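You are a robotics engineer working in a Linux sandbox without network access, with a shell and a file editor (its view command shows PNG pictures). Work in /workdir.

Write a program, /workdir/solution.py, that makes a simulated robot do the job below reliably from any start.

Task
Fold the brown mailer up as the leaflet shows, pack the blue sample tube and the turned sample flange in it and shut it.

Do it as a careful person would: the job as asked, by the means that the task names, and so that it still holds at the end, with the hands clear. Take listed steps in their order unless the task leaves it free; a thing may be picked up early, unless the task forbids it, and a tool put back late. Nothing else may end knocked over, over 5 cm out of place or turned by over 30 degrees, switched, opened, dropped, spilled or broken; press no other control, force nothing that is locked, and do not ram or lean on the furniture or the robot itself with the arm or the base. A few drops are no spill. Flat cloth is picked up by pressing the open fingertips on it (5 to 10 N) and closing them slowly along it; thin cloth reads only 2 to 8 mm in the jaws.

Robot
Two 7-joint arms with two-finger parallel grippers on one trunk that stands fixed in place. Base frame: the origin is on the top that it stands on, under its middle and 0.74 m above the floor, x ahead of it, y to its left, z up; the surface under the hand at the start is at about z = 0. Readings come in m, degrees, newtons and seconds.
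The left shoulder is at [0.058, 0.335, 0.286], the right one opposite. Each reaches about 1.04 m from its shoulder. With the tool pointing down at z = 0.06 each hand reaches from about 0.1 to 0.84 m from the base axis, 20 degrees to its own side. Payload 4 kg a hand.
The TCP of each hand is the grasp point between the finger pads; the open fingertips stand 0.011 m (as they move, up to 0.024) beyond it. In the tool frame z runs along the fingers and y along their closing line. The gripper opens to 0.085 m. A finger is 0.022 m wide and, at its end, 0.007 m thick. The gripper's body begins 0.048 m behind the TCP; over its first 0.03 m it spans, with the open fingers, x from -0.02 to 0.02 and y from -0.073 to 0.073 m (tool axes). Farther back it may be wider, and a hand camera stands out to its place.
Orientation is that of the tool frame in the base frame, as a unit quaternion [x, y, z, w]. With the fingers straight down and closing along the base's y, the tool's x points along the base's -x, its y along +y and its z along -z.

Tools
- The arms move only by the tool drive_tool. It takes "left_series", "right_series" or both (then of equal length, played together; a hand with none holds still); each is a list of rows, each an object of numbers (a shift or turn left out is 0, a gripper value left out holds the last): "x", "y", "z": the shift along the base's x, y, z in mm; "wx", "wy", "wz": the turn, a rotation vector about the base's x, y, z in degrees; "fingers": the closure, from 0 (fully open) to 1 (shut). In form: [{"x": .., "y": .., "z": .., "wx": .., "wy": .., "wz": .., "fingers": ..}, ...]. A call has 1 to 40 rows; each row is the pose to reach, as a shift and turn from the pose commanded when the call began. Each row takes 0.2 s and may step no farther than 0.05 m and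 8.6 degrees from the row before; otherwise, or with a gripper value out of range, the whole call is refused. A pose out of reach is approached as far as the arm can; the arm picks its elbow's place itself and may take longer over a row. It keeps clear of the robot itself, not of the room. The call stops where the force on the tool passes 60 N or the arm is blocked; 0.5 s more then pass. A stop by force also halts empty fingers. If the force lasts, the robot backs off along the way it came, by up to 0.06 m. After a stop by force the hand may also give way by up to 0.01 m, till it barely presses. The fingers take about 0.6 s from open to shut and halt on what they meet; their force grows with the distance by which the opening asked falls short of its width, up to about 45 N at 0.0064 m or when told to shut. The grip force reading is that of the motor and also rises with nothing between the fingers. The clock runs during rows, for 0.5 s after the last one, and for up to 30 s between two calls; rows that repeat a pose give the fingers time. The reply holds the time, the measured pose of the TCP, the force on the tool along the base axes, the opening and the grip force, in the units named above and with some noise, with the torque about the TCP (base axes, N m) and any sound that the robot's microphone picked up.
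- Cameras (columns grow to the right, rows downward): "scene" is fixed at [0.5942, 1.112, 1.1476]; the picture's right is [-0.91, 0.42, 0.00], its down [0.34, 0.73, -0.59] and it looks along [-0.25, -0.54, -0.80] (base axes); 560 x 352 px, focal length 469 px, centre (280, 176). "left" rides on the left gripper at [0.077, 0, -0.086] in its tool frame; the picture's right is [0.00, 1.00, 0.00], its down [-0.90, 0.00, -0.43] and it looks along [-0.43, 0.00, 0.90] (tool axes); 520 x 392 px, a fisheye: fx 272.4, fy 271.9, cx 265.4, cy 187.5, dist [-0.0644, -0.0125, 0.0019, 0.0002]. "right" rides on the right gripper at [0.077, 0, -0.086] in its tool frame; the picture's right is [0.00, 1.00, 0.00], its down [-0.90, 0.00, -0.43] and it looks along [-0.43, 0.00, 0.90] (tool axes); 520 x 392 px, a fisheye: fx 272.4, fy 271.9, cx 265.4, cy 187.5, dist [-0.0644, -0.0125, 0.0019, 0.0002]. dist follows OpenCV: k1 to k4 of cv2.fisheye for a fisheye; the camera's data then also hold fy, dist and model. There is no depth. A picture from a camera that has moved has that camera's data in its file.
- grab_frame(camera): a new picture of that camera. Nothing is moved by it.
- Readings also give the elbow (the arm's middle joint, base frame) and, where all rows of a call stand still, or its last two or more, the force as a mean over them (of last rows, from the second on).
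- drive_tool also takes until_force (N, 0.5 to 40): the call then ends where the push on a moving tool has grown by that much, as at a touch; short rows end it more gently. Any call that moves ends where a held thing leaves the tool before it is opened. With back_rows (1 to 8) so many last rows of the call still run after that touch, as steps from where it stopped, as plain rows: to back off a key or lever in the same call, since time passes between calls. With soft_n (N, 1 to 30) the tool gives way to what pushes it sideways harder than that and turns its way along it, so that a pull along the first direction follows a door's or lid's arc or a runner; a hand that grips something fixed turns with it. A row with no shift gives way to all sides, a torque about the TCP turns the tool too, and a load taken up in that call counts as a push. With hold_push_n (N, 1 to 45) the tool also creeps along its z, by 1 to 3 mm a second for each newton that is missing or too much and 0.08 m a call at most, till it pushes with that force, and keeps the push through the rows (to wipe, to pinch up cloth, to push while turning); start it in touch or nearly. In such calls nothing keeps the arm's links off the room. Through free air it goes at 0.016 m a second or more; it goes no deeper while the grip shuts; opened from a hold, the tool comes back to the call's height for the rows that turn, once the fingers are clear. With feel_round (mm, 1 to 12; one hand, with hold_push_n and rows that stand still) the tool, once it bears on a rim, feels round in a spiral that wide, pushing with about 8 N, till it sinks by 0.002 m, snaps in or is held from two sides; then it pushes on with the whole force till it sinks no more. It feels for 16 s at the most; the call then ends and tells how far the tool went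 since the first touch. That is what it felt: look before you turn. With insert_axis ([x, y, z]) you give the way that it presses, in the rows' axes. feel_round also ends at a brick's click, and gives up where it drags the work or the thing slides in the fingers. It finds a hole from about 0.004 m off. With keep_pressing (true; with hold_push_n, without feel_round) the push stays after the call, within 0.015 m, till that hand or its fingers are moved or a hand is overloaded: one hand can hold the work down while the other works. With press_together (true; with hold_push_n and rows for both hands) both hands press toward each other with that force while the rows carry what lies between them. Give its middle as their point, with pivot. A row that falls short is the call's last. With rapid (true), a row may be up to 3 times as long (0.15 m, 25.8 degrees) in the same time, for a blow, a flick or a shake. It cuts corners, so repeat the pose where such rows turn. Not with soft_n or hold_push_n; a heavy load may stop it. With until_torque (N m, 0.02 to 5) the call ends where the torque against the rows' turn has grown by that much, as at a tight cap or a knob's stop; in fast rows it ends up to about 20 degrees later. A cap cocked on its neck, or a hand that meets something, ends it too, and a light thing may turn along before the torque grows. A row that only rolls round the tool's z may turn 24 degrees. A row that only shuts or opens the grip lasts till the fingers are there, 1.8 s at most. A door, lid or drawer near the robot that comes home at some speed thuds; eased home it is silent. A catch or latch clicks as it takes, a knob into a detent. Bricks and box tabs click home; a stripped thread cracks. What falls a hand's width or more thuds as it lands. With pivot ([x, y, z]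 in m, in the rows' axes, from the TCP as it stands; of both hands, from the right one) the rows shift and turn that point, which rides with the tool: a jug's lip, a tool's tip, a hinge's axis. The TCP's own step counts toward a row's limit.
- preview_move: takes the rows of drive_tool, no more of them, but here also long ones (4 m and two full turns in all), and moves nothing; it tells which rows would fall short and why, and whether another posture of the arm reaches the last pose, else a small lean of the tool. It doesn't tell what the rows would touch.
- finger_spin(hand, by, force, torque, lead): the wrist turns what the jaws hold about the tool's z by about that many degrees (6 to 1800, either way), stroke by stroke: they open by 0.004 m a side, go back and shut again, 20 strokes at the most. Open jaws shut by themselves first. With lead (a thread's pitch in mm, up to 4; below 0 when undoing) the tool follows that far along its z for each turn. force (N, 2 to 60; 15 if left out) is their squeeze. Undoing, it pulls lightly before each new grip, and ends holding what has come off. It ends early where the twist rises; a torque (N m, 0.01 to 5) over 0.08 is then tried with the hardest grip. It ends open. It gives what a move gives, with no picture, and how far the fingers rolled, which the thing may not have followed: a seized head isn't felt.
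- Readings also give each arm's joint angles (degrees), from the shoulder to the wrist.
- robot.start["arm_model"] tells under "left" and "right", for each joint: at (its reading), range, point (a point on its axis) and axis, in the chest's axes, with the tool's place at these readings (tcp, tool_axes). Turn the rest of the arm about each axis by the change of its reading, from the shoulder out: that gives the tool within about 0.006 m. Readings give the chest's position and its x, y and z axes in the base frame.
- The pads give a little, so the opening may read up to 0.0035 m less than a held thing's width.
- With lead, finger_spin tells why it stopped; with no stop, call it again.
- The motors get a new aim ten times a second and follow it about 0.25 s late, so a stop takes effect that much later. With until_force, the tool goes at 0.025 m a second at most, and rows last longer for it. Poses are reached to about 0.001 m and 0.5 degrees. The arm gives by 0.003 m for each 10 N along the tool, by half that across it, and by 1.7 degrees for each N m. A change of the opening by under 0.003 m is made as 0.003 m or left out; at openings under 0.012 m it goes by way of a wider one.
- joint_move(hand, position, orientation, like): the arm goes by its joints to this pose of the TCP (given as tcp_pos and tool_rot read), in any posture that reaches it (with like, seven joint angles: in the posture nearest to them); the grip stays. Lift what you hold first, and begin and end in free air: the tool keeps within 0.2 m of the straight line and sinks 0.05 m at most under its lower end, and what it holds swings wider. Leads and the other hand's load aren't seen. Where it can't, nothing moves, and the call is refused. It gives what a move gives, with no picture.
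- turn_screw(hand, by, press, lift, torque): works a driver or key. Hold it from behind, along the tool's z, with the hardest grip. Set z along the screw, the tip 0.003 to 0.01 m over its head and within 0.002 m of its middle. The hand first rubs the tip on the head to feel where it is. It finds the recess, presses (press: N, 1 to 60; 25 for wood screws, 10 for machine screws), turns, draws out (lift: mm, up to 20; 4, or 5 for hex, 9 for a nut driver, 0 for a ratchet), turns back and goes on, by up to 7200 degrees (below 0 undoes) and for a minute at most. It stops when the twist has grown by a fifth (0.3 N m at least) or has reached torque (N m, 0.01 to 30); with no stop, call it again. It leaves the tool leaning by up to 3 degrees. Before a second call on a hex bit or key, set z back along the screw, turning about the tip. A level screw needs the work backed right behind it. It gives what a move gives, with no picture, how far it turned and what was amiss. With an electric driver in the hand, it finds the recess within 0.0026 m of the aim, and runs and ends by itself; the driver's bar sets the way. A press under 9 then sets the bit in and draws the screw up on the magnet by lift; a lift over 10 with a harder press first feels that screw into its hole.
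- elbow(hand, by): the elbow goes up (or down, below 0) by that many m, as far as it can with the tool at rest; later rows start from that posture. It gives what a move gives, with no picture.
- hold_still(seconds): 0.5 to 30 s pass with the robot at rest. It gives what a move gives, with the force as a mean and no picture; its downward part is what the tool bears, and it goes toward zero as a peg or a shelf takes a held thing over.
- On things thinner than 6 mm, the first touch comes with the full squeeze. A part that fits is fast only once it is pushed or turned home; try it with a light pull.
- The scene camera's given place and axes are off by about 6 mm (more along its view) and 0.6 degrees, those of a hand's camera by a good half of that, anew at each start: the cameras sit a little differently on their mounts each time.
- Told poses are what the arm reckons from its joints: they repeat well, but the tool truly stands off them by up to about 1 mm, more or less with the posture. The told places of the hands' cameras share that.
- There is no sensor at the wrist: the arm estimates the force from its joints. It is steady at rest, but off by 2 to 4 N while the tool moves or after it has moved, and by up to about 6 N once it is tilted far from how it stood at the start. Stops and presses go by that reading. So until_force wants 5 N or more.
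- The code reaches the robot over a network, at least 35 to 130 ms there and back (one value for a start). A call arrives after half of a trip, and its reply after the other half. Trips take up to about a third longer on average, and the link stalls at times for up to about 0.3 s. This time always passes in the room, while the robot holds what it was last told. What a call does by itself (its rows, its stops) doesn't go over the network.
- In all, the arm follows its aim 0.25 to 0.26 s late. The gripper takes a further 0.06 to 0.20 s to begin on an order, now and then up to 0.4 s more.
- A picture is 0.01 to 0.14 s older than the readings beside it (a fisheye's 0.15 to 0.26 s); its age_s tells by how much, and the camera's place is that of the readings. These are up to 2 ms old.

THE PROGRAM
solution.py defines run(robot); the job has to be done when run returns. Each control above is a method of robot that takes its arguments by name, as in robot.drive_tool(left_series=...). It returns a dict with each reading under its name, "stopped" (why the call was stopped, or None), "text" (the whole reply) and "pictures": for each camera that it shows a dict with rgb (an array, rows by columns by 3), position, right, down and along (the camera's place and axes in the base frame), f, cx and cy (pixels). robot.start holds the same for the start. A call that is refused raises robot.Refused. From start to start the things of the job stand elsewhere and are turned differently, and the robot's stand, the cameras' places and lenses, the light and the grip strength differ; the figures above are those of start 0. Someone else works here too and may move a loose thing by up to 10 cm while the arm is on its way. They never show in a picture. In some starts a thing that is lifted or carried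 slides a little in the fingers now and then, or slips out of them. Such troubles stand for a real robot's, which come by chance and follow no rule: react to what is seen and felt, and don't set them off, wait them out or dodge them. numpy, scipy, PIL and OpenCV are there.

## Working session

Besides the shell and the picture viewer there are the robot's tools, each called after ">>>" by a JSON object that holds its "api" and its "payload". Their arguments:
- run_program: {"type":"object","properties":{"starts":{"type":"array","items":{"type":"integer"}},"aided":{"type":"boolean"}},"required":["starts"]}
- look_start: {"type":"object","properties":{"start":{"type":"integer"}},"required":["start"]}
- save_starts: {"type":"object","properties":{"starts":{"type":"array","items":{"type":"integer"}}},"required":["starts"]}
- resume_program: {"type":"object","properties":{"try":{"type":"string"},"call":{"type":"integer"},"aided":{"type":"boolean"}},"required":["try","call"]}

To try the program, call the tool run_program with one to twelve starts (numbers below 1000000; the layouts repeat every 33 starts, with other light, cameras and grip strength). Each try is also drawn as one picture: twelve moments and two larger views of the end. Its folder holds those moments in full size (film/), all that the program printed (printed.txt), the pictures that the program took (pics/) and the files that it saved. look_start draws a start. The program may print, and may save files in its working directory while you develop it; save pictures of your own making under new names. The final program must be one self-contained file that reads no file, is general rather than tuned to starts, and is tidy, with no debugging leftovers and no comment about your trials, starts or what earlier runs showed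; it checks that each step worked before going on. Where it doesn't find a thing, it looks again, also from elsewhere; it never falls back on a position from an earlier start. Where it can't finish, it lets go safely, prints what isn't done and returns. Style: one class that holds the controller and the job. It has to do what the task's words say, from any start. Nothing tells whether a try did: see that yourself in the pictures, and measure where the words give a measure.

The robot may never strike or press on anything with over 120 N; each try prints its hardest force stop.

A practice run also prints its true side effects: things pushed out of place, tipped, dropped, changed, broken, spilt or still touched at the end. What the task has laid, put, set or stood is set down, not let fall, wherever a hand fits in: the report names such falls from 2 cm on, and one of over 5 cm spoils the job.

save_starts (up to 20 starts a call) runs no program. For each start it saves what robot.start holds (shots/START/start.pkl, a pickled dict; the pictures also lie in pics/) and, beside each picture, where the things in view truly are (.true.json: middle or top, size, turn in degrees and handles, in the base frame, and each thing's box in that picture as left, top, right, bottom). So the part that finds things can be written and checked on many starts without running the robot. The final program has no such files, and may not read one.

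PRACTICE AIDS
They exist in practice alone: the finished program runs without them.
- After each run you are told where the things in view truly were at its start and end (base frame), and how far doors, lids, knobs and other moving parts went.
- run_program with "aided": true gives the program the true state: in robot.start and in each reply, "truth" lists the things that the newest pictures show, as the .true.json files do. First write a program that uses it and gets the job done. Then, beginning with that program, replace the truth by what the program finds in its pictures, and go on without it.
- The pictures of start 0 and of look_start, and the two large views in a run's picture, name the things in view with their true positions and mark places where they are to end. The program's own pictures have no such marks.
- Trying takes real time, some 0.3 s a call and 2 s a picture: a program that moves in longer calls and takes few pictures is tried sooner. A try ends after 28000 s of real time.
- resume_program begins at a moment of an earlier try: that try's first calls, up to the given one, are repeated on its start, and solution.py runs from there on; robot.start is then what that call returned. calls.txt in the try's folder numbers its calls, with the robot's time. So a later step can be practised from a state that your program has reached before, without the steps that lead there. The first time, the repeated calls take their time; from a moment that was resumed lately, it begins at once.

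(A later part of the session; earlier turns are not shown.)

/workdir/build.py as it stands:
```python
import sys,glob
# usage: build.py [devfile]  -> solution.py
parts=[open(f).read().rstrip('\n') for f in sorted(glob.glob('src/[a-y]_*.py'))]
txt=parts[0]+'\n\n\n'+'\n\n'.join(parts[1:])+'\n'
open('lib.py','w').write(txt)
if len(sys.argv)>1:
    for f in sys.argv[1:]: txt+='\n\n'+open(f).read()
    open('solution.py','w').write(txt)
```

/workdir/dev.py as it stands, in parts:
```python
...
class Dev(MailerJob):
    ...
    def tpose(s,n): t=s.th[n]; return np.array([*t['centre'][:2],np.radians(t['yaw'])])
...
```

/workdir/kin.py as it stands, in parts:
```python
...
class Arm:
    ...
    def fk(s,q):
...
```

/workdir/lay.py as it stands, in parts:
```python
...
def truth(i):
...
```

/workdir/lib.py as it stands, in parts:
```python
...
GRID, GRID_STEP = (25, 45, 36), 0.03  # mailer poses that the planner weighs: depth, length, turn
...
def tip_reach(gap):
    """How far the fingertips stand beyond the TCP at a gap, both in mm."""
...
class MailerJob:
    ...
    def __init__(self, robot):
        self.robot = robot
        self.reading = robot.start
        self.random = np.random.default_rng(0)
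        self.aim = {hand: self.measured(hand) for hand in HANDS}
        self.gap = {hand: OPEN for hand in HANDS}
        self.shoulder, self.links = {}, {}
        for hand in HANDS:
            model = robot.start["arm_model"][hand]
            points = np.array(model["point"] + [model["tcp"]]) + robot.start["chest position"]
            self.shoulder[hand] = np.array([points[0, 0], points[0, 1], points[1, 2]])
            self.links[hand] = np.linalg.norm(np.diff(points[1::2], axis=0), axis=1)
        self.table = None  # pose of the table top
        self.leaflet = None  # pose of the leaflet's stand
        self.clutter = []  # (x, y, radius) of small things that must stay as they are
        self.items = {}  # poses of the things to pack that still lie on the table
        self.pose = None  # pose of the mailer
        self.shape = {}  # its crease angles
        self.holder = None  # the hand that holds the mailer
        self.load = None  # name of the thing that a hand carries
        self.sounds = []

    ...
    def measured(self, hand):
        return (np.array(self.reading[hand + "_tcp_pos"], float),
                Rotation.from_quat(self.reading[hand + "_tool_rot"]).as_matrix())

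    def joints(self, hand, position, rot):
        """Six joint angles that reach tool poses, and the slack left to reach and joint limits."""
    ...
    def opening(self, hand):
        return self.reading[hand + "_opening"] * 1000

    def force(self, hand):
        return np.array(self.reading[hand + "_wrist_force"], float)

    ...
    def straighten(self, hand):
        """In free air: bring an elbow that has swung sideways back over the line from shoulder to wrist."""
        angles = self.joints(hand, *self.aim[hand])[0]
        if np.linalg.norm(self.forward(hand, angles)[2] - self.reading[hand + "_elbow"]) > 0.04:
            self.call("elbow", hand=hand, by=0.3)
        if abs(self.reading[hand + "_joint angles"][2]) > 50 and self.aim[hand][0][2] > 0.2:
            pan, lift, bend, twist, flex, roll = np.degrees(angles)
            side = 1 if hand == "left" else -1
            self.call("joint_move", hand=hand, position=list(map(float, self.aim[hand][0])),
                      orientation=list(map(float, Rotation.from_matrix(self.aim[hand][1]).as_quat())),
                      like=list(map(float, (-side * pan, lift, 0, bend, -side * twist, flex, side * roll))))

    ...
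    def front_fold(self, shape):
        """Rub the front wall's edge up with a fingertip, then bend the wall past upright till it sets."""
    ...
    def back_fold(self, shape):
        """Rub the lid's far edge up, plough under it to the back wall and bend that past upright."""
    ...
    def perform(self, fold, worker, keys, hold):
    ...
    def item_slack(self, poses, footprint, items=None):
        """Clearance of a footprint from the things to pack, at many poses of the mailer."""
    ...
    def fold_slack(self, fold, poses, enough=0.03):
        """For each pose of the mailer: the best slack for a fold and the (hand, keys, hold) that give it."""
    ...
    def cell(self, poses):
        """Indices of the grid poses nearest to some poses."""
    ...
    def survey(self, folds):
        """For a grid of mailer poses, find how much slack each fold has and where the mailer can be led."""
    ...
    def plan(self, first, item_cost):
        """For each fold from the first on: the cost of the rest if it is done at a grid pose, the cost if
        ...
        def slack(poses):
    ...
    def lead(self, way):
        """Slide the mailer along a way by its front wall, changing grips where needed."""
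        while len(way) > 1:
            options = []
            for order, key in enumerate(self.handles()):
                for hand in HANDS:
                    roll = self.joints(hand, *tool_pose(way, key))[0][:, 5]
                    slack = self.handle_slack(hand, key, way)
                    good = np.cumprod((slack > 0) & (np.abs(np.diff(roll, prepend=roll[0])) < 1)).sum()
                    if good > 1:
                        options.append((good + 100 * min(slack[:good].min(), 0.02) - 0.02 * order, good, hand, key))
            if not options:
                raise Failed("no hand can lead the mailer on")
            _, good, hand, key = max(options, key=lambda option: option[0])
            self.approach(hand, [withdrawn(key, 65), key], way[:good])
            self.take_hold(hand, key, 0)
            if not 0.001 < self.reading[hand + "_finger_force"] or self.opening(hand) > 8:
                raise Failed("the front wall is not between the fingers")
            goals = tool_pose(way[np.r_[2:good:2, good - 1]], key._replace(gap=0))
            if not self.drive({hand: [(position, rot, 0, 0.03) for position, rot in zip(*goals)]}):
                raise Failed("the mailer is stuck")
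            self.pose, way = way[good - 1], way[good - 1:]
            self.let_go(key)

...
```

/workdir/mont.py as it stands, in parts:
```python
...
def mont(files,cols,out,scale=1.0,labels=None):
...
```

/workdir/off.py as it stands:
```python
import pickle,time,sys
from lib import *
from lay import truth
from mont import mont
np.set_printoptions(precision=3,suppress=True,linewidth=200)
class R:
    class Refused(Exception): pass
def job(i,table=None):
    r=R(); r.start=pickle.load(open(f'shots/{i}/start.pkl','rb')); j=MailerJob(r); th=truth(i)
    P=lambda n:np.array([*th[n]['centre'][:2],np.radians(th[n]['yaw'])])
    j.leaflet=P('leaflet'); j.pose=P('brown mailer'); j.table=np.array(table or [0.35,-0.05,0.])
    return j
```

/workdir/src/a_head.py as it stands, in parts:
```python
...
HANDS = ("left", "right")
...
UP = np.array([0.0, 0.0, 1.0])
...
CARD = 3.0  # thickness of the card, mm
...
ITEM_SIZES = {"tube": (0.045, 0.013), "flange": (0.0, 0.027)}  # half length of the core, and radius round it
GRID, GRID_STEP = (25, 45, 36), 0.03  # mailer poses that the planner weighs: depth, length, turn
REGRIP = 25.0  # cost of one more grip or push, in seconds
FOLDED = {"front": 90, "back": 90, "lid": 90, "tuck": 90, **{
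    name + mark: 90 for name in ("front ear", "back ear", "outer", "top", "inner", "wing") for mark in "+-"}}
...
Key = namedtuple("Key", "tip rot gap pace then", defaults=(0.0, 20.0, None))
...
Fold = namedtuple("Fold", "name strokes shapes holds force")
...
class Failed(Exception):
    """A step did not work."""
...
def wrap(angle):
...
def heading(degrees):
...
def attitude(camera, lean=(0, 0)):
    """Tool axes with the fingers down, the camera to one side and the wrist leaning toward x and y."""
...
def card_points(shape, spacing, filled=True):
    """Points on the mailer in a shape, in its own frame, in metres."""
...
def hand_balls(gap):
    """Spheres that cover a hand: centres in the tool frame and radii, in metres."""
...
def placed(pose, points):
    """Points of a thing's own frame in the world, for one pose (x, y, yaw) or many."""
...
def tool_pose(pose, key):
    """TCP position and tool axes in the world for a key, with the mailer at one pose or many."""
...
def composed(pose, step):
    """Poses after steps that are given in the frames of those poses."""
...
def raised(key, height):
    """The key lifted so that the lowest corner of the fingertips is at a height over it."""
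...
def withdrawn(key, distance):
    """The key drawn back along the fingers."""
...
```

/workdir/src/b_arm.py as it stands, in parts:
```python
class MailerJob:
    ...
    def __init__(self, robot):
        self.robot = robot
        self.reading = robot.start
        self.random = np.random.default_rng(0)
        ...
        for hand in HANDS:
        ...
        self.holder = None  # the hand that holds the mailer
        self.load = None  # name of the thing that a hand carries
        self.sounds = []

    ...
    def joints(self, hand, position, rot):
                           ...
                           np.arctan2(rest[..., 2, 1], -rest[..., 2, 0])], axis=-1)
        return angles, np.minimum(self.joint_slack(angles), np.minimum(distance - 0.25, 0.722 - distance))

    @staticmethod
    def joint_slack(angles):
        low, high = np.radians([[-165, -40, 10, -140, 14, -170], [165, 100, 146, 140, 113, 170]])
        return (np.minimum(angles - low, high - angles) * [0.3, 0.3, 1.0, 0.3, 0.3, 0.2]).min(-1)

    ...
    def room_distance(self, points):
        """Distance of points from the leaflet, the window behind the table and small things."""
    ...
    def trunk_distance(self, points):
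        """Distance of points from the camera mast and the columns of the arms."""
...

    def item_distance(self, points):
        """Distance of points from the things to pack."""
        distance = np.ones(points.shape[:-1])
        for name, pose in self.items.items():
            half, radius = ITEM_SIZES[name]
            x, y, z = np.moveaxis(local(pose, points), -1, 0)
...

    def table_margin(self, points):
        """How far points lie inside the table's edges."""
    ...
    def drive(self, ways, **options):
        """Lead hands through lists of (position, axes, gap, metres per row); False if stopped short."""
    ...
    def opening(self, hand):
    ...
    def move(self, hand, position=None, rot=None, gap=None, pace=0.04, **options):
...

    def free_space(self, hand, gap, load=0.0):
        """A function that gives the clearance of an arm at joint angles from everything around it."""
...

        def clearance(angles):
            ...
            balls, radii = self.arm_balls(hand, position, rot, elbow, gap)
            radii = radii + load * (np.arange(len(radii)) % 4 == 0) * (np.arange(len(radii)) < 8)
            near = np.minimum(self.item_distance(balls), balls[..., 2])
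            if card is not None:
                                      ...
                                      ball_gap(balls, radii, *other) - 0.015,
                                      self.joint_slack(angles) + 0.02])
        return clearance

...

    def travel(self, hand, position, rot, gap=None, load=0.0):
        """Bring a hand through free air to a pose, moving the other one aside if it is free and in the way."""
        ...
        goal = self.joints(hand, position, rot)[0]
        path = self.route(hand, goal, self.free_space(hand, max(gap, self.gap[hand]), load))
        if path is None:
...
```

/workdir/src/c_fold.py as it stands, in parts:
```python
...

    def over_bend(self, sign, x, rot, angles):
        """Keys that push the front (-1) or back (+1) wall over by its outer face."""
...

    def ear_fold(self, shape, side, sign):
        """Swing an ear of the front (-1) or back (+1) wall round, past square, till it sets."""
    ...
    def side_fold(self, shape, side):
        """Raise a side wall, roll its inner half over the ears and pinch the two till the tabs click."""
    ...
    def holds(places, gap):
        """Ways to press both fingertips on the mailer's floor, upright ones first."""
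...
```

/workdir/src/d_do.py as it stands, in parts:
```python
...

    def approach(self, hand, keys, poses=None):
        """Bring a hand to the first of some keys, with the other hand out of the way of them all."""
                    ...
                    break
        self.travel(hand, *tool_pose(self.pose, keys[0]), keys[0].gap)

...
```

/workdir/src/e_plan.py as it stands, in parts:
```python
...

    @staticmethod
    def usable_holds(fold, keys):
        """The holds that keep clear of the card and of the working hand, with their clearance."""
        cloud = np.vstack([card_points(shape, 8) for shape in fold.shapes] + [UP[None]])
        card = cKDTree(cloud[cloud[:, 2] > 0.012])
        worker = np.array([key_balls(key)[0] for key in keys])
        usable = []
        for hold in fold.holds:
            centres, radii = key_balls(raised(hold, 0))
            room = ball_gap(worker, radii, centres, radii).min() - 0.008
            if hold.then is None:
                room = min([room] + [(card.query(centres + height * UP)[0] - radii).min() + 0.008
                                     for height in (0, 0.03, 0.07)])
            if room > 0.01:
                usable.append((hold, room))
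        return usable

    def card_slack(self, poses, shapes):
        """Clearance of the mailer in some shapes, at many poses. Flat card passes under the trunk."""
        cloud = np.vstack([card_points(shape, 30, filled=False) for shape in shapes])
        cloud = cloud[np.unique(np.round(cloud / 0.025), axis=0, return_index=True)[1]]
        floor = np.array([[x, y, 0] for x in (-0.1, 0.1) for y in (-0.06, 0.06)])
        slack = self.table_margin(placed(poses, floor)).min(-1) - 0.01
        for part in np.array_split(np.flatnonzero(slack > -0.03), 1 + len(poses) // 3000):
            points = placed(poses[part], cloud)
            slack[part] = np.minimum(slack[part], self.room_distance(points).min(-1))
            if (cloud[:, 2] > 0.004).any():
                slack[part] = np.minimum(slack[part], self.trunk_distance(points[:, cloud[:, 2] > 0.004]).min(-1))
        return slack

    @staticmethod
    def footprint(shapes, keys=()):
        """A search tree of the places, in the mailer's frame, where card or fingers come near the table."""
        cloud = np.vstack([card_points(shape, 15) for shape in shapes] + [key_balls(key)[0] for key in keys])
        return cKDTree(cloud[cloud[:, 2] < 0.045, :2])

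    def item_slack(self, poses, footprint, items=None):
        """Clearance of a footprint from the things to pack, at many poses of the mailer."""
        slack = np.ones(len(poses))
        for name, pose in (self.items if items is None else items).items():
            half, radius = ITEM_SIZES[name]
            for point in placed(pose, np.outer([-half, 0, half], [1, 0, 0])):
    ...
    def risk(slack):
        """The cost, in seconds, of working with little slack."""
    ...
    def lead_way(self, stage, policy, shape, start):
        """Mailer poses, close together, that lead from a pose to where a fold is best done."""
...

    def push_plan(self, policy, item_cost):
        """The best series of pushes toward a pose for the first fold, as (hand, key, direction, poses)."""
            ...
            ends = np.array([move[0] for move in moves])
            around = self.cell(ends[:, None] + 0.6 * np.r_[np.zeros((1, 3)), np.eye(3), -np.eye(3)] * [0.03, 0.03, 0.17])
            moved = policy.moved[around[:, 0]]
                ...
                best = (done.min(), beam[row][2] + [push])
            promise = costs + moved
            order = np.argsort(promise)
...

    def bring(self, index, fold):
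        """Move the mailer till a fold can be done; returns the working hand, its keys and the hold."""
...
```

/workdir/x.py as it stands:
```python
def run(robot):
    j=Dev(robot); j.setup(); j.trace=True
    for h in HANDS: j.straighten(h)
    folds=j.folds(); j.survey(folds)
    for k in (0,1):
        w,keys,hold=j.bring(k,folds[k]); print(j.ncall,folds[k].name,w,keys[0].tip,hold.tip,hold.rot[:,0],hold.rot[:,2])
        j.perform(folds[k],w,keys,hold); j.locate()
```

```bash
cd /workdir; cat > t3.py <<'EOF'
from off import *
j=job(20); th=truth(20)
P=lambda n:np.array([*th[n]['centre'][:2],np.radians(th[n]['yaw'])])
j.items={'tube':P('blue sample tube'),'flange':P('turned sample flange')}; j.clutter=[(0.52,0.5,0.04)]
folds=[j.front_fold({})]; folds.append(j.back_fold(folds[-1].shapes[-1]))
j.survey(folds); pol=j.plan(0,300)
for p in ([0.244,-0.187,-172],[0.228,-0.328,-179],[0.234,-0.422,160],[0.224,-0.457,145],[0.213,-0.463,141]):
    j.pose=np.array([p[0],p[1],np.radians(p[2])]); c=j.cell(j.pose)
    print(p,j.fold_slack(folds[0],j.pose[None])[0],j.stages[0].slack[c],j.grid[c],pol[0].here[c],pol[0].moved[c],pol[1].moved[c],j.item_slack(j.pose[None],j.stages[0].busy))
s=j.stages[0].slack.reshape(GRID)
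ims=[]
for w in range(0,36,1):
    im=(np.clip(s[:,:,w]/0.03,0,1)*255).astype(np.uint8)[::-1,::-1]
    ims.append(cv2.copyMakeBorder(cv2.resize(cv2.applyColorMap(im,cv2.COLORMAP_JET),None,fx=4,fy=4,interpolation=0),1,1,1,1,0))
mont(ims,6,'v/a.png',1,[w*10 for w in range(36)])
EOF
python t3.py
```

```text
[0.244, -0.187, -172] [0.006] 0.012831649325868432 [ 0.23  -0.2    3.316] 381.64262939896673 71.75 58.16519448331087 [-0.036]
[0.228, -0.328, -179] [0.] 0.0 [ 0.23  -0.32   3.142] inf 28.0 45.25 [0.031]
[0.234, -0.422, 160] [0.] 0.0 [ 0.23  -0.41   2.793] inf 27.778490481777308 inf [0.052]
[0.224, -0.457, 145] [0.] 0.01522548446184574 [ 0.23  -0.47   2.443] 45.98028908745482 29.485597262963857 29.32842712474619 [0.053]
[0.213, -0.463, 141] [0.] 0.0 [ 0.2   -0.47   2.443] inf 29.692704044150403 inf [0.05]
```

View /workdir/v/a.png

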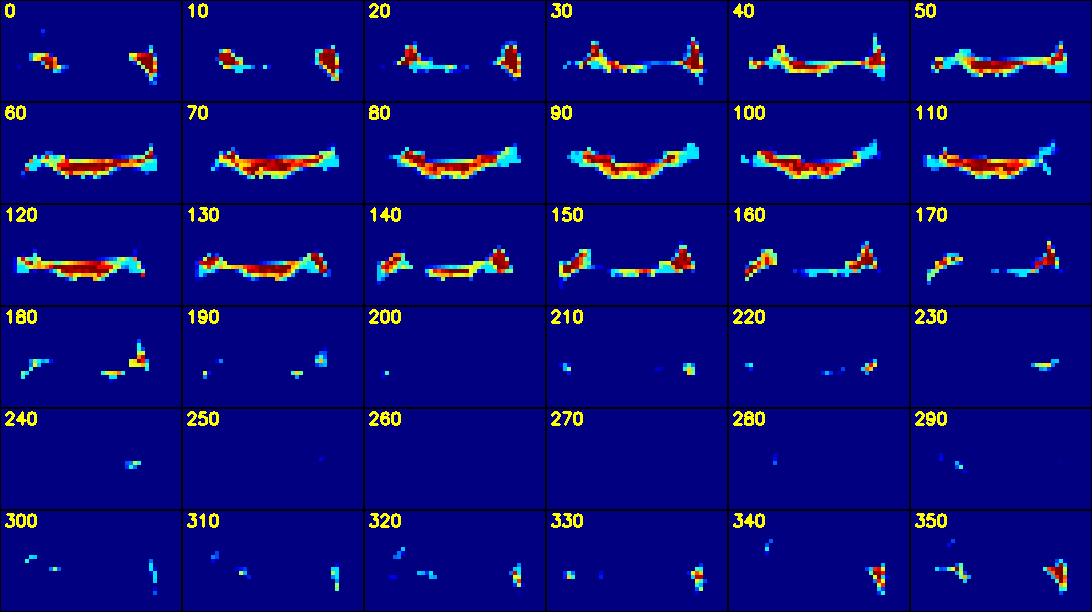

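```bash
cd /workdir; python - <<'EOF'
s=open('src/c_fold.py').read()
a=s.index('    def over_bend'); b=s.index('    def ear_fold')
s=s[:a]+'''    @staticmethod
    def beside(point, outward, rot):
        """Where the shut fingertips stand when their end touches a point from a side."""
        return point + rot[:, :2] @ ([11, 8] * np.clip(4 * np.asarray(outward) @ rot[:, :2], -1, 1))

    def over_bend(self, sign, x, rot):
        """Keys that push the front (-1) or back (+1) wall over by its outer face, and let it come back."""
        keys = []
        for angle, then in ((90, None), (110, None), (131, "dwell"), (100, None)):
            cos, sin = heading(angle)
            along, normal = np.array([0, sign * cos, sin]), np.array([0, sign * sin, -cos])
            touch = np.array([x, sign * 59, CARD / 2]) + 48 * along + CARD / 2 * normal
            keys.append(Key(self.beside(touch, (0, sign, 0), rot), rot, 0, 10, then))
        return keys

    def rub(self, outward, camera, way):
        """Keys that set the shut fingertips down outside an edge and then lead their inner side along
        a way of (point, lean, pace)."""
        outward = np.array([*outward, 0.0])
        rots = [attitude(camera, lean * outward[:2]) for _, lean, _ in way]
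        keys = [Key(self.beside(np.array(point, float), outward, rot), rot, 0, pace)
                for (point, _, pace), rot in zip(way, rots)]
        down = keys[0]._replace(tip=keys[0].tip + 20 * outward, pace=10, then="touch")
        return [withdrawn(down, 30), down] + keys

    def front_fold(self, shape):
        """Rub the front wall's edge up with a fingertip, then bend the wall past upright till it sets."""
        strokes = []
        for camera in ((0, -1), (1, 0), (-1, 0), (0, 1)):
            for x in (30, -30):
                keys = self.rub((0, -1), camera, [
                    ((x, -59 - 62.5 * heading(angle)[0] + press, 62.5 * heading(angle)[1]), lean, 4) for
                    angle, lean, press in ((0, 0, 10), (10, 0, 10), (20, 0, 10), (30, 4, 9), (40, 10, 8), (48, 15, 6))])
                rot = keys[-1].rot
                strokes.append(keys + self.over_bend(-1, x, rot) + [Key((x, -100, 50), rot), Key((x, -110, 90), rot)])
        return Fold("front wall", strokes, [shape] + [{**shape, "front": a} for a in (50, 90, 131, 78)],
                    self.holds([(0, 15), (-25, 15), (25, 15), (0, 35)], 70), 32)

    def back_fold(self, shape):
        """Rub the lid's far edge up, plough under it to the back wall and bend that past upright."""
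        strokes = []
        for x in (0, 40, -40):
            keys = self.rub((0, 1), (0, 1), [((x, y, z), lean, pace) for y, z, lean, pace in (
                (289, 0, 0, 4), (288, 12, 0, 6), (284, 35, 5, 6), (272, 65, 15, 6), (250, 90, 25, 6),
                (180, 85, 25, 10), (110, 62, 25, 10))])
            rot = keys[-1].rot
            strokes.append(keys + self.over_bend(1, x, rot) + [Key((x, 110, 50), rot), Key((x, 160, 70), rot)])
        return Fold("back wall", strokes, [{**shape, "back": b, "lid": l} for b, l in ((0, 0), (35, 25), (78, 0))],
                    [Key((x, -25, CARD), attitude((0, -1), (0, -4)), 70, then="press") for x in (0, 35, -35)], 20)

'''+s[b:]
open('src/c_fold.py','w').write(s)

s=open('src/e_plan.py').read()
old=s[s.index("            around = self.cell("):s.index("            promise = costs")]
new='''            around = self.cell(ends[:, None] + np.r_[np.zeros((1, 3)), np.eye(3), -np.eye(3)] * [0.02, 0.02, 0.11])
            moved = policy.moved[around[:, 0]]
            done = costs + np.minimum(policy.here[around], moved[:, None] + 150).mean(1)
            tried = np.argsort(done)[:150]
            done = done[tried] + self.risk(self.fold_slack(fold, ends[tried])[0])
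            if done.min() < best[0]:
                _, row, push = moves[tried[done.argmin()]]
                best = (done.min(), beam[row][2] + [push])
'''
s=s.replace(old,new).replace("def push_plan(self, policy, item_cost)","def push_plan(self, fold, policy, item_cost)")
a=s.index("    def bring(self")
s=s[:a]+'''    def sweeps(self, index, fold, policies):
        """Where the mailer will probably be from now on, as (poses, footprint) for every move and fold."""
        pose, swept = self.pose, []
        for number, (stage, policy) in enumerate(zip(self.stages[index:], policies)):
            cells = [self.cell(pose)]
            if not index + number and not self.ready(fold, stage, policies, 0):
                for _, key, _, way in self.push_plan(fold, policy, ITEM_COST)[1]:
                    swept.append((way, self.footprint([{}], [key])))
                    pose = way[-1]
            elif index + number and policy.moved[cells[0]] < policy.here[cells[0]]:
                while 0 <= policy.onward[cells[-1]] < len(self.grid):
                    cells.append(policy.onward[cells[-1]])
                swept.append((self.grid[cells], stage.covered))
                pose = self.grid[cells[-1]]
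            swept.append((pose[None], stage.busy))
        return swept

    def ready(self, fold, stage, policies, patience):
        """The (hand, keys, hold) for a fold if the mailer is best left where it is for it."""
        (slack,), (choice,) = self.fold_slack(fold, self.pose[None])
        cell = self.cell(self.pose)
        rest = min(policies[1].here[cell], policies[1].moved[cell], 1e4) if policies[1:] else 0.0
        if self.item_slack(self.pose[None], stage.busy)[0] < 0.008:
            rest += ITEM_COST
        return choice if self.risk(slack) + rest < policies[0].moved[cell] + patience + 20 * (not fold.shapes[0]) else None

    def bring(self, index, fold):
        """Move the mailer till a fold can be done; returns the working hand, its keys and the hold."""
        stage = self.stages[index]
        for attempt in range(12):
            self.locate()
            policies = self.plan(index, ITEM_COST)
            choice = self.ready(fold, stage, policies, 20 * attempt)
            if choice:
                swept = [(self.pose[None], stage.busy)]
            elif fold.shapes[0]:
                way = self.lead_way(stage, policies[0], fold.shapes[0], self.pose)
                swept = [(way, stage.covered)]
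            else:
                pushes = self.push_plan(fold, policies[0], ITEM_COST)[1]
                if not pushes:
                    break
                swept = [(pushes[0][3], self.footprint([{}], [pushes[0][1]]))]
            blocking = [name for name, pose in self.items.items() if self.blocks(name, pose, swept)]
            if blocking:
                self.put_aside(blocking[0], swept + self.sweeps(index, fold, policies))
            elif choice:
                return choice
            elif fold.shapes[0]:
                self.lead(way)
            else:
                self.push(*pushes[0])
        raise Failed(f"the mailer cannot be brought to where its {fold.name} can be folded")

    def blocks(self, name, pose, swept):
        slack = np.concatenate([self.item_slack(poses, footprint, {name: pose}) for poses, footprint in swept])
        return slack.min() < 0.008 and (len(slack) == 1 or slack.min() < slack[0] - 0.001)
'''
open('src/e_plan.py','w').write(s)

s=open('src/a_head.py').read()
s=s.replace('''FOLDED =''','''ITEM_COST = 50.0  # cost of putting a thing aside
FOLDED =''')
s=s.replace('''GRID, GRID_STEP''','''ITEM_WIDTHS = {"tube": 19.0, "flange": 52.0}  # mm
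GRID, GRID_STEP''')
open('src/a_head.py','w').write(s)

s=open('src/b_arm.py').read()
s=s.replace("def free_space(self, hand, gap, load=0.0)","def free_space(self, hand, gap)")
s=s.replace('''            radii = radii + load * (np.arange(len(radii)) % 4 == 0) * (np.arange(len(radii)) < 8)
''','''            if self.load is not None:
                balls = np.concatenate([position[:, None] + self.load[0] @ np.swapaxes(rot, -1, -2), balls], axis=1)
                radii = np.r_[self.load[1], radii]
''')
s=s.replace("gap=None, load=0.0)","gap=None)").replace("self.gap[hand]), load))","self.gap[hand])))")
s=s.replace("# name of the thing that a hand carries","# spheres, in the tool frame, of the thing that a hand carries")
open('src/b_arm.py','w').write(s)
EOF
cat > src/f_items.py <<'EOF'
    # ---- The things to pack

    @staticmethod
    def item_grip(name, lean):
        """The key, in a thing's own frame, at which the fingers hold it across its middle."""
        rot = attitude((1, 0), (lean, 0))
        height = 3 + 11 * abs(rot[2, 0])
        return Key(np.array([0, 0, 10]) + rot[:, 2] * (height - 10) / rot[2, 2], rot, ITEM_WIDTHS[name], 10)

    def grip_slack(self, hand, name, key, poses, spare):
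        """Slack for holding a thing at many poses, with the fingers some mm wider than it."""
        slack = []
        for height in (0.0, 0.07):
            position, rot = tool_pose(poses, key)
            slack.append(self.reach(hand, position + height * UP, rot, key.gap + spare)[1])
        return np.minimum(*slack)

    def open_slack(self, name, key, poses, spare):
        """Clearance of the open hand at a thing from the standing card and from the other thing."""
        position, rot = tool_pose(poses, key)
        centres, radii = hand_balls(key.gap + spare)
        balls = position[:, None] + centres @ np.swapaxes(rot, -1, -2)
        cloud = np.vstack([placed(self.pose, card_points(self.shape, 10)), 9 * UP])
        others = {other: pose for other, pose in self.items.items() if other != name}
        return (np.minimum(cKDTree(cloud[cloud[:, 2] > 0.008]).query(balls)[0],
                           self.item_distance(balls, others)) - radii).min(-1) + 0.008

    def best_transfer(self, name, targets, costs, inside):
        """(hand, key, pose as gripped, target) for taking a thing to one of some poses, or None."""
        turns = np.arange(0, 360, 180 if name == "tube" else 20)
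        starts = self.items[name] + np.outer(np.radians(turns), UP)
        best = (np.inf, None)
        for lean in (0, 12, -12, 25, -25, 40, -40):
            key = self.item_grip(name, lean)
            room = self.open_slack(name, key, starts, 26)
            target_room = self.open_slack(name, key, targets, 8) + 0.02 * inside
            for hand in HANDS:
                first = self.risk(np.minimum(self.grip_slack(hand, name, key, starts, 26), 2 * room))
                last = self.risk(np.minimum(self.grip_slack(hand, name, key, targets, 8), target_room)) + costs
                cost = first.min() + last.min() + abs(lean) * (1.0 if inside else 0.3)
                if cost < best[0]:
                    best = (cost, (hand, key, starts[first.argmin()], targets[last.argmin()]))
        return best[1]

    def transfer(self, name, targets, costs, inside=False):
        """Pick a thing up and set it down at one of some poses. False if that has to be tried again."""
        choice = self.best_transfer(name, targets, costs, inside)
        if choice is None:
            raise Failed(f"no hand can take the {name} to where it has to go")
        hand, key, start, target = choice
        spare = key._replace(gap=key.gap + 26)
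        position, rot = tool_pose(start, spare)
        self.approach(hand, [raised(spare, 70), spare], start[None], start)
        if self.refind(name, hand):
            start = self.items[name] + wrap(start - self.items[name]) * (UP if name == "flange" else 0)
            if name == "tube" and abs(wrap(start[2] - choice[2][2])) > np.pi / 2:
                start = start + np.pi * UP
            if np.linalg.norm((start - choice[2])[:2]) > 0.015 or abs(wrap(start[2] - choice[2][2])) > 0.2:
                return False
        else:
            return False
        position, rot = tool_pose(start, key)
        self.drive({hand: [(*tool_pose(start, raised(spare, 30)), spare.gap, 0.03),
                           (*tool_pose(start, spare), spare.gap, 0.01),
                           (position, rot, key.gap + 4, 0.006)]})
        self.move(hand, gap=key.gap - 8)
        self.move(hand, position + 0.03 * UP, pace=0.01)
        if abs(self.opening(hand) - key.gap + 1) > 5:
            self.move(hand, position + 0.003 * UP, pace=0.01)
            return self.release(hand, spare.gap, False)
        half, radius = ITEM_SIZES[name]
        body = np.outer(np.linspace(-half, half, 5), [1, 0, 0]) + 0.01 * UP
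        self.load = (placed(start, body) - position) @ rot, np.full(5, radius)
        del self.items[name]
        try:
            return self.set_down(hand, name, key, target, inside)
        finally:
            self.load = None

    def set_down(self, hand, name, key, target, inside):
        position, rot = tool_pose(target, key)
        position = position + inside * CARD / 1000 * UP
        self.approach(hand, [raised(key._replace(gap=self.gap[hand]), 85 if inside else 30), key], target[None], target)
        self.move(hand, position + 0.012 * UP, pace=0.015)
        self.move(hand, position - 0.0015 * UP, pace=0.004)
        self.items[name], self.load = target, None
        return self.release(hand, key.gap + 8, True)

    def release(self, hand, gap, outcome):
        self.move(hand, gap=gap)
        self.move(hand, self.aim[hand][0] + 0.08 * UP, pace=0.025)
        return outcome

    def put_aside(self, name, swept):
        """Set a thing down on a free spot of the table that the mailer will not come near."""
        spots = self.grid.reshape(*GRID, 3)[:, :, ::3].reshape(-1, 3)
        middles = spots * [1, 1, 0]
        others = {other: pose for other, pose in self.items.items() if other != name}
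        reach = sum(ITEM_SIZES[name])
        room = np.minimum.reduce([self.table_margin(middles), self.room_distance(middles) - 0.02,
                                  self.trunk_distance(middles) - 0.03, self.item_distance(middles, others) - 0.03]) - reach
        nearness = np.full(len(spots), np.inf)
        for poses, footprint in [(self.pose[None], self.footprint([self.shape]))] + swept:
            cloud = np.vstack(placed(poses, np.pad(footprint.data[::3], ((0, 0), (0, 1)))))
            distance = cKDTree(cloud).query(middles, distance_upper_bound=0.2)[0] - reach
            room = np.minimum(room, distance + 0.03) if nearness[0] == np.inf else room
            nearness = np.minimum(nearness, np.minimum(distance, 0.2))
        good = (room > 0.03) & (nearness > min(0.04, nearness[room > 0.03].max(initial=0) - 0.01))
        costs = (60 * np.linalg.norm(spots[:, :2] - self.items[name][:2], axis=1)
                 + 400 * np.maximum(0.09 - nearness, 0))
        self.transfer(name, spots[good], costs[good])

    def pack(self, name):
        """Lay the tube aslant in one half of the mailer, or the flange beside it."""
        side = 1
        places = [(-0.028 * side, 0.0, np.radians(-35 * side + flip)) for flip in (0, 180)] if name == "tube" else \
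            [(0.022 * side, 0.022, np.radians(flip)) for flip in (0, 180)]
        return self.transfer(name, composed(self.pose, np.array(places)), np.zeros(len(places)), True)
EOF
python - <<'EOF'
s=open('/workdir/src/b_arm.py').read()
s=s.replace('''    def item_distance(self, points):''','''    def item_distance(self, points, items=None):''').replace('''        for name, pose in self.items.items():
            half, radius = ITEM''','''        for name, pose in (self.items if items is None else items).items():
            half, radius = ITEM''')
open('/workdir/src/b_arm.py','w').write(s)
s=open('/workdir/src/d_do.py').read()
s=s.replace('''def approach(self, hand, keys, poses=None):''','''def approach(self, hand, keys, poses=None, pose=None):''').replace('''self.travel(hand, *tool_pose(self.pose, keys[0]), keys[0].gap)''','''self.travel(hand, *tool_pose(self.pose if pose is None else pose, keys[0]), keys[0].gap)''')
open('/workdir/src/d_do.py','w').write(s)
EOF
cat >> dev.py <<'EOF'
NAMES={'tube':'blue sample tube','flange':'turned sample flange'}
def _refind(s,name,hand):
    s.items[name]=s.tpose(NAMES[name]); return True
Dev.refind=_refind
for _n in ('push','lead','put_aside','pack'):
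    def _w(s,*a,_n=_n):
        print(s.ncall,f"t{s.reading['clock']:.0f}",_n,[x if isinstance(x,str) else x[-1] for x in a if isinstance(x,str) or (isinstance(x,np.ndarray) and x.ndim==2)]); return getattr(MailerJob,_n)(s,*a)
    setattr(Dev,_n,_w)
EOF
python build.py dev.py x.py; cat > t3.py <<'EOF'
from off import *
j=job(20); th=truth(20)
P=lambda n:np.array([*th[n]['centre'][:2],np.radians(th[n]['yaw'])])
j.items={'tube':P('blue sample tube'),'flange':P('turned sample flange')}; j.clutter=[(0.52,0.5,0.04)]
folds=[j.front_fold({})]; folds.append(j.back_fold(folds[-1].shapes[-1]))
for g in (-1,1):
    for s in (1,-1): folds.append(j.ear_fold(folds[-1].shapes[-1],s,g))
for s in (1,-1): folds.append(j.side_fold(folds[-1].shapes[-1],s))
t=time.time(); j.survey(folds); print(time.time()-t,[(s.slack>0.01).sum() for s in j.stages])
j.locate=lambda:None
def push(h,k,i,w): print('push',h,k.tip,w[-1]); j.pose=w[-1]
def lead(w): print('lead',w[-1]); j.pose=w[-1]
def tr(n,t,c,inside=False):
    ch=j.best_transfer(n,t,c,inside); print('transfer',n,len(t),ch[0],ch[1].rot[:,2],ch[2],ch[3]); j.items[n]=ch[3]
j.push=push; j.lead=lead; j.transfer=tr
for k,f in enumerate(folds):
    t=time.time(); w,keys,hold=j.bring(k,f); j.shape=f.shapes[-1]; print(f.name,w,keys[0].rot[:,0],j.fold_slack(f,j.pose[None])[0],round(time.time()-t,1))
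j.pack('tube'); j.pack('flange')
EOF
python t3.py
```

```text
16.038558959960938 [np.int64(1411), np.int64(210), np.int64(1763), np.int64(1852), np.int64(1805), np.int64(1796), np.int64(946), np.int64(789)]
transfer flange 2364 right [-0.643 -0.    -0.766] [ 0.01  -0.205  2.513] [0.11 0.16 5.76]
push left (np.float64(-154.0), np.float64(190.0), 0) [ 0.187 -0.086 -3.602]
push right (np.float64(-204.44144971785815), np.float64(-65.49113834625891), 0) [ 0.188 -0.134 -3.979]
front wall right [ 0. -1.  0.] [0.018] 31.3
lead [ 0.35  -0.32  -3.491]
back wall right [0. 1. 0.] [0.03] 0.7
lead [ 0.35  -0.32  -4.538]
front ear+ left [ 0.99   0.    -0.139] [0.03] 0.7
front ear- right [-0.99   0.    -0.139] [0.025] 0.3
back ear+ left [ 0.97   0.084 -0.229] [0.022] 0.3
back ear- right [-0.97   0.084 -0.229] [0.027] 0.3
side wall+ left [ 0. -1.  0.] [0.017] 0.4
side wall- right [ 0. -1.  0.] [0.017] 0.3
transfer tube 2 right [-0.208 -0.    -0.978] [0.227 0.211 1.326] [ 0.355 -0.348 -5.149]
transfer flange 2 right [-0.208 -0.    -0.978] [0.11 0.16 5.76] [ 0.325 -0.302 -1.396]
```

```bash
cd /workdir; cat x.py; python build.py dev.py x.py; wc -l solution.py
```

```text
def run(robot):
    j=Dev(robot); j.setup(); j.trace=True
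    for h in HANDS: j.straighten(h)
    folds=j.folds(); j.survey(folds)
    for k in (0,1):
        w,keys,hold=j.bring(k,folds[k]); print(j.ncall,folds[k].name,w,keys[0].tip,hold.tip,hold.rot[:,0],hold.rot[:,2])
        j.perform(folds[k],w,keys,hold); j.locate()
1248 solution.py
```

>>> {"api": "run_program", "payload": {"starts": [20], "aided": true}}

```text
start 20: the program crashed; ended at 8 s after 3 calls; force stops 0; side effects: none; picture: runs/016_start20/film.png
truly, at the start (base frame, m): brown mailer middle [0.242, -0.069, 0.002], turned -166.0 degrees; blue sample tube middle [0.227, 0.211, 0.01], turned -104.0 degrees; brown mailer inside top [0.243, -0.073, 0.003], turned -166.0 degrees; turned sample flange middle [0.01, -0.205, 0.009], turned 124.0 degrees; brown mailer left front ear middle [0.342, 0.048, 0.002], turned to -0.0 degrees (shut 90.0, open 0.0); leaflet middle [0.579, -0.062, 0.133], turned -87.0 degrees; brown mailer left inner wall middle [0.439, -0.019, 0.002], turned to 0.0 degrees (shut 90.0, open 0.0); brown mailer left wall top middle [0.406, -0.027, 0.002], turned to 0.0 degrees (shut 90.0, open 0.0); brown mailer left outer wall middle [0.372, -0.036, 0.002], turned to -0.0 degrees (shut 90.0, open 0.0); brown mailer left lid wing middle [0.398, -0.215, 0.002], turned to 0.0 degrees (shut 90.0, open 0.0); brown mailer lid middle [0.286, -0.243, 0.002], turned to -0.0 degrees (shut 90.0, open 0.0); brown mailer tuck flap middle [0.307, -0.326, 0.002], turned to -0.0 degrees (shut 90.0, open 0.0); brown mailer front wall middle [0.219, 0.018, 0.002], turned to 0.0 degrees (shut 90.0, open 0.0); brown mailer left back ear middle [0.386, -0.125, 0.002], turned to 0.0 degrees (shut 90.0, open 0.0); brown mailer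 back wall middle [0.264, -0.157, 0.002], turned to -0.0 degrees (shut 90.0, open 0.0); brown mailer right lid wing middle [0.174, -0.272, 0.002], turned to 0.0 degrees (shut 90.0, open 0.0)
truly, at the end (base frame, m): brown mailer middle [0.242, -0.069, 0.002], turned -166.0 degrees; blue sample tube middle [0.227, 0.211, 0.01], turned -104.0 degrees; brown mailer inside top [0.243, -0.073, 0.003], turned -166.0 degrees; turned sample flange middle [0.01, -0.205, 0.009], turned 124.0 degrees; brown mailer left front ear middle [0.342, 0.048, 0.002], turned to -0.0 degrees (shut 90.0, open 0.0); leaflet middle [0.579, -0.062, 0.133], turned -87.0 degrees; brown mailer left inner wall middle [0.439, -0.019, 0.002], turned to 0.0 degrees (shut 90.0, open 0.0); brown mailer left wall top middle [0.406, -0.027, 0.002], turned to 0.0 degrees (shut 90.0, open 0.0); brown mailer left outer wall middle [0.372, -0.036, 0.002], turned to -0.0 degrees (shut 90.0, open 0.0); brown mailer left lid wing middle [0.398, -0.215, 0.002], turned to 0.0 degrees (shut 90.0, open 0.0); brown mailer lid middle [0.286, -0.243, 0.002], turned to -0.0 degrees (shut 90.0, open 0.0); brown mailer tuck flap middle [0.307, -0.326, 0.002], turned to -0.0 degrees (shut 90.0, open 0.0); brown mailer front wall middle [0.219, 0.018, 0.002], turned to 0.0 degrees (shut 90.0, open 0.0); brown mailer left back ear middle [0.386, -0.125, 0.002], turned to 0.0 degrees (shut 90.0, open 0.0); brown mailer back wall middle [0.264, -0.157, 0.002], turned to -0.0 degrees (shut 90.0, open 0.0); brown mailer right lid wing middle [0.174, -0.272, 0.002], turned to 0.0 degrees (shut 90.0, open 0.0)
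truly, parts that move: brown mailer left front ear turns from 90 (shut) to 0 (open) degrees: -0 at the start, -0 to -0 on the way, -0 at the end; brown mailer left inner wall turns from 90 (shut) to 0 (open) degrees: 0 at the start, 0 to 0 on the way, 0 at the end; brown mailer left wall top turns from 90 (shut) to 0 (open) degrees: 0 at the start, 0 to 0 on the way, 0 at the end; brown mailer left outer wall turns from 90 (shut) to 0 (open) degrees: -0 at the start, -0 to -0 on the way, -0 at the end; brown mailer left lid wing turns from 90 (shut) to 0 (open) degrees: 0 at the start, 0 to 0 on the way, 0 at the end; brown mailer lid turns from 90 (shut) to 0 (open) degrees: -0 at the start, -0 to -0 on the way, -0 at the end; brown mailer tuck flap turns from 90 (shut) to 0 (open) degrees: -0 at the start, -0 to -0 on the way, -0 at the end; brown mailer front wall turns from 90 (shut) to 0 (open) degrees: 0 at the start, 0 to 0 on the way, 0 at the end
3 locate: off [0. 0.] 0.0 [0.242 -0.069 0.002 -166.0 t0] 
3 t8 put_aside ['flange']
Traceback (most recent call last):
  File "solution.py", line 1247, in run
    w,keys,hold=j.bring(k,folds[k]); print(j.ncall,folds[k].name,w,keys[0].tip,hold.tip,hold.rot[:,0],hold.rot[:,2])
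                ~~~~~~~^^^^^^^^^^^^
  File "solution.py", line 1035, in bring
    self.put_aside(blocking[0], swept + self.sweeps(index, fold, policies))
    ~~~~~~~~~~~~~~^^^^^^^^^^^^^^^^^^^^^^^^^^^^^^^^^^^^^^^^^^^^^^^^^^^^^^^^^
  File "solution.py", line 1238, in _w
    print(s.ncall,f"t{s.reading['clock']:.0f}",_n,[x if isinstance(x,str) else x[-1] for x in a if isinstance(x,str) or (isinstance(x,np.ndarray) and x.ndim==2)]); return getattr(MailerJob,_n)(s,*a)
                                                                                                                                                                           ~~~~~~~~~~~~~~~~~~~~~^^^^^^
  File "solution.py", line 1158, in put_aside
    self.transfer(name, spots[good], costs[good])
    ~~~~~~~~~~~~~^^^^^^^^^^^^^^^^^^^^^^^^^^^^^^^^
  File "solution.py", line 1100, in transfer
    self.approach(hand, [raised(spare, 70), spare], start[None], start)
    ~~~~~~~~~~~~~^^^^^^^^^^^^^^^^^^^^^^^^^^^^^^^^^^^^^^^^^^^^^^^^^^^^^^
  File "solution.py", line 659, in approach
    self.travel(hand, *tool_pose(self.pose if pose is None else pose, keys[0]), keys[0].gap)
    ~~~~~~~~~~~^^^^^^^^^^^^^^^^^^^^^^^^^^^^^^^^^^^^^^^^^^^^^^^^^^^^^^^^^^^^^^^^^^^^^^^^^^^^^
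  File "solution.py", line 505, in travel
    raise Failed(f"no free way for the {hand} hand")
<run_path>.Failed: no free way for the right hand
```

```bash
cd /workdir; cat > fake.py <<'EOF'
"""kinematic stand-in for offline planning tests"""
from off import *
from kin import Arm
class Fake:
    class Refused(Exception): pass
    def __init__(s,i):
        s.start=pickle.load(open(f'shots/{i}/start.pkl','rb')); st=s.start
        s.arm={h:Arm(st['arm_model'][h],np.array(st['chest position'])) for h in HANDS}
        s.q={h:np.radians(st[h+'_joint angles']) for h in HANDS}
        s.cmd={h:(np.array(st[h+'_tcp_pos']),Rotation.from_quat(st[h+'_tool_rot']).as_matrix()) for h in HANDS}
        s.gap={h:85. for h in HANDS}; s.t=0; s.width=0; s.worst=0; s.job=None; s.warn=[]
    def ik(s,h,p,R,n=3):
        a=s.arm[h]; q=s.q[h]
        for _ in range(n):
            x,Q,P,A=a.fk(q); e=np.r_[p-x,Rotation.from_matrix(R@Q.T).as_rotvec()]; J=np.r_[np.cross(A,x-P).T,A.T]
            q=q+J.T@np.linalg.solve(J@J.T+1e-6*np.eye(6),e)
        over=np.maximum(q-a.lim[:,1],a.lim[:,0]-q)
        if over.max()>0: s.warn.append((round(s.t),h,int(over.argmax())+1,round(np.degrees(over.max()))))
        s.q[h]=q
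    def reply(s):
        r={'clock':s.t,'stopped':None,'text':''}
        for h in HANDS:
            p,R=s.cmd[h]; deep=max(0,0.002+0.011*abs(R[2,0])-(p+R[:,2]*tip_reach(s.gap[h])/1000)[2])
            r[h+'_tcp_pos']=p+deep*UP*0; r[h+'_tool_rot']=Rotation.from_matrix(R).as_quat(); r[h+'_wrist_force']=[0,0,3000*deep]
            r[h+'_opening']=max(s.gap[h],s.width)/1000; r[h+'_finger_force']=20.; r[h+'_joint angles']=np.degrees(s.q[h]); r[h+'_elbow']=s.arm[h].fk(s.q[h])[2][3]
        return r
    def drive_tool(s,**kw):
        for h in HANDS:
            rows=kw.get(h+'_series')
            if not rows: continue
            assert 1<=len(rows)<=40; p0,R0=s.cmd[h]
            for r in rows:
                p=p0+np.array([r['x'],r['y'],r['z']])/1000; R=Rotation.from_rotvec([r['wx'],r['wy'],r['wz']],degrees=True).as_matrix()@R0
                assert np.linalg.norm(p-s.cmd[h][0])<=0.05 and Rotation.from_matrix(R@s.cmd[h][1].T).magnitude()<=np.radians(8.6)
                s.ik(h,p,R,2); s.cmd[h]=(p,R); s.gap[h]=85*(1-r['fingers'])
            n=len(rows)
        s.t+=0.2*n+0.6; return s.reply()
    def hold_still(s,seconds): s.t+=seconds; return s.reply()
    def canon(s,h):
        a=s.job.joints(h,*s.cmd[h])[0]; side=1 if h=='left' else -1
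        s.q[h]=np.array([-side*a[0],a[1],0,a[2],-side*a[3],a[4],side*a[5]]); s.ik(h,*s.cmd[h])
    def elbow(s,hand,by): s.canon(hand); s.t+=1.5; return s.reply()
    def joint_move(s,hand,position,orientation,like): s.canon(hand); s.t+=6; return s.reply()
class Off(MailerJob):
    verbose=True
    def log(s,*a):
        if s.verbose: print(f't{s.robot.t:.0f}',*a,flush=True)
    def locate(s): pass
    def refind(s,name,hand): s.robot.width=ITEM_WIDTHS[name]; return True
    def release(s,*a): s.robot.width=0; return super().release(*a)
    def push(s,h,k,i,w): s.log('push',h,np.round(k.tip),w[-1]); super().push(h,k,i,w); s.pose=s.pose+s.random.normal(size=3)*[0.0006,0.0006,0.005]*len(w)*1.5
    def lead(s,w): s.log('lead',w[-1]); super().lead(w)
    def set_down(s,h,n,k,t,i): s.log('set',n,h,k.rot[:,2],t); return super().set_down(h,n,k,t,i)
def make(i,table,clutter=()):
    r=Fake(i); j=Off(r); r.job=j; th=truth(i)
    P=lambda n:np.array([*th[n]['centre'][:2],np.radians(th[n]['yaw'])])
    j.leaflet=P('leaflet'); j.pose=P('brown mailer'); j.table=np.array(table); j.clutter=list(clutter)
    j.items={k:P(n) for k,n in (('tube','blue sample tube'),('flange','turned sample flange')) if n in th}
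    for h in HANDS: j.straighten(h)
    return j
EOF
cat > t3.py <<'EOF'
from fake import *
j=make(20,[0.35,-0.05,0],[(0.52,0.5,0.04)])
key=j.item_grip('flange',40); st=np.array([0.01,-0.205,2.513]); sp=key._replace(gap=78)
p,R=tool_pose(st,raised(sp,70)); g=j.joints('right',p,R); print(p,R,np.degrees(g[0]),g[1]); cl=j.free_space('right',85); s=j.joints('right',*j.aim['right'])[0]
print(np.degrees(s),cl(np.linspace(s,g[0],20)))
EOF
python t3.py
```

```text
[ 0.003 -0.2    0.098] [[-0.62   0.588  0.52 ]
 [ 0.45   0.809 -0.378]
 [-0.643  0.    -0.766]] [131.451  33.987 128.504  -9.553  57.195  -4.455] 0.08353146901762248
[  11.843    2.033   99.443   -0.024   78.412 -168.152] [ 0.026  0.057  0.087  0.117  0.136  0.116  0.108  0.108  0.091  0.059  0.029  0.    -0.023 -0.042 -0.077 -0.077 -0.042 -0.006  0.029  0.049]
```

```bash
cd /workdir; python - <<'EOF'
s=open('src/b_arm.py').read()
s=s.replace("np.minimum(self.joint_slack(angles), np.minimum","np.minimum(self.joint_slack(hand, angles), np.minimum")
s=s.replace('''    def joint_slack(angles):
        low, high = np.radians([[-165, -40, 10, -140, 14, -170], [165, 100, 146, 140, 113, 170]])
''','''    def joint_slack(hand, angles):
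        """Distance from the joints' limits; the arm also keeps in front of the mast."""
        least, most = (-100, 150) if hand == "left" else (-150, 100)
        low, high = np.radians([[least, -40, 10, -140, 14, -170], [most, 100, 146, 140, 113, 170]])
''').replace("self.joint_slack(angles) + 0.02","self.joint_slack(hand, angles) + 0.02")
open('src/b_arm.py','w').write(s)
EOF
python build.py dev.py x.py; cat > t3.py <<'EOF'
from fake import *
j=make(20,[0.35,-0.05,0],[(0.52,0.5,0.04)])
folds=[j.front_fold({})]; folds.append(j.back_fold(folds[-1].shapes[-1]))
for g in (-1,1):
    for s in (1,-1): folds.append(j.ear_fold(folds[-1].shapes[-1],s,g))
for s in (1,-1): folds.append(j.side_fold(folds[-1].shapes[-1],s))
j.survey(folds)
for k,f in enumerate(folds):
    t=time.time(); w,keys,hold=j.bring(k,f); j.log(f.name,w,keys[0].rot[:,0],j.fold_slack(f,j.pose[None])[0],round(time.time()-t,1)); j.perform(f,w,keys,hold)
j.pack('tube'); j.pack('flange'); print(j.robot.t,j.robot.warn)
EOF
python t3.py
```

```text
t18 set flange left [-0.643 -0.    -0.766] [0.11 0.16 5.76]
t37 push left [-154.  190.    0.] [ 0.187 -0.086 -3.602]
t55 push right [-204.  -65.    0.] [ 0.184 -0.1   -3.944]
t73 front wall right [ 0. -1.  0.] [0.016] 49.6
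t100 lead [ 0.35  -0.32  -3.491]Traceback (most recent call last):
  File "/workdir/t3.py", line 9, in <module>
    t=time.time(); w,keys,hold=j.bring(k,f); j.log(f.name,w,keys[0].rot[:,0],j.fold_slack(f,j.pose[None])[0],round(time.time()-t,1)); j.perform(f,w,keys,hold)
                               ~~~~~~~^^^^^
  File "/workdir/lib.py", line 1041, in bring
    self.lead(way)
    ~~~~~~~~~^^^^^
  File "/workdir/fake.py", line 52, in lead
    def lead(s,w): s.log('lead',w[-1]); super().lead(w)
                                        ~~~~~~~~~~~~^^^
  File "/workdir/lib.py", line 902, in lead
    self.approach(hand, [withdrawn(key, 65), key], way[:good])
    ~~~~~~~~~~~~~^^^^^^^^^^^^^^^^^^^^^^^^^^^^^^^^^^^^^^^^^^^^^
  File "/workdir/lib.py", line 659, in approach
    self.park(OTHER[hand])
    ~~~~~~~~~^^^^^^^^^^^^^
  File "/workdir/lib.py", line 531, in park
    self.travel(hand, position, spin(-roll) @ rot)
    ~~~~~~~~~~~^^^^^^^^^^^^^^^^^^^^^^^^^^^^^^^^^^^
  File "/workdir/lib.py", line 507, in travel
    raise Failed(f"no free way for the {hand} hand")
lib.Failed: no free way for the left hand
```

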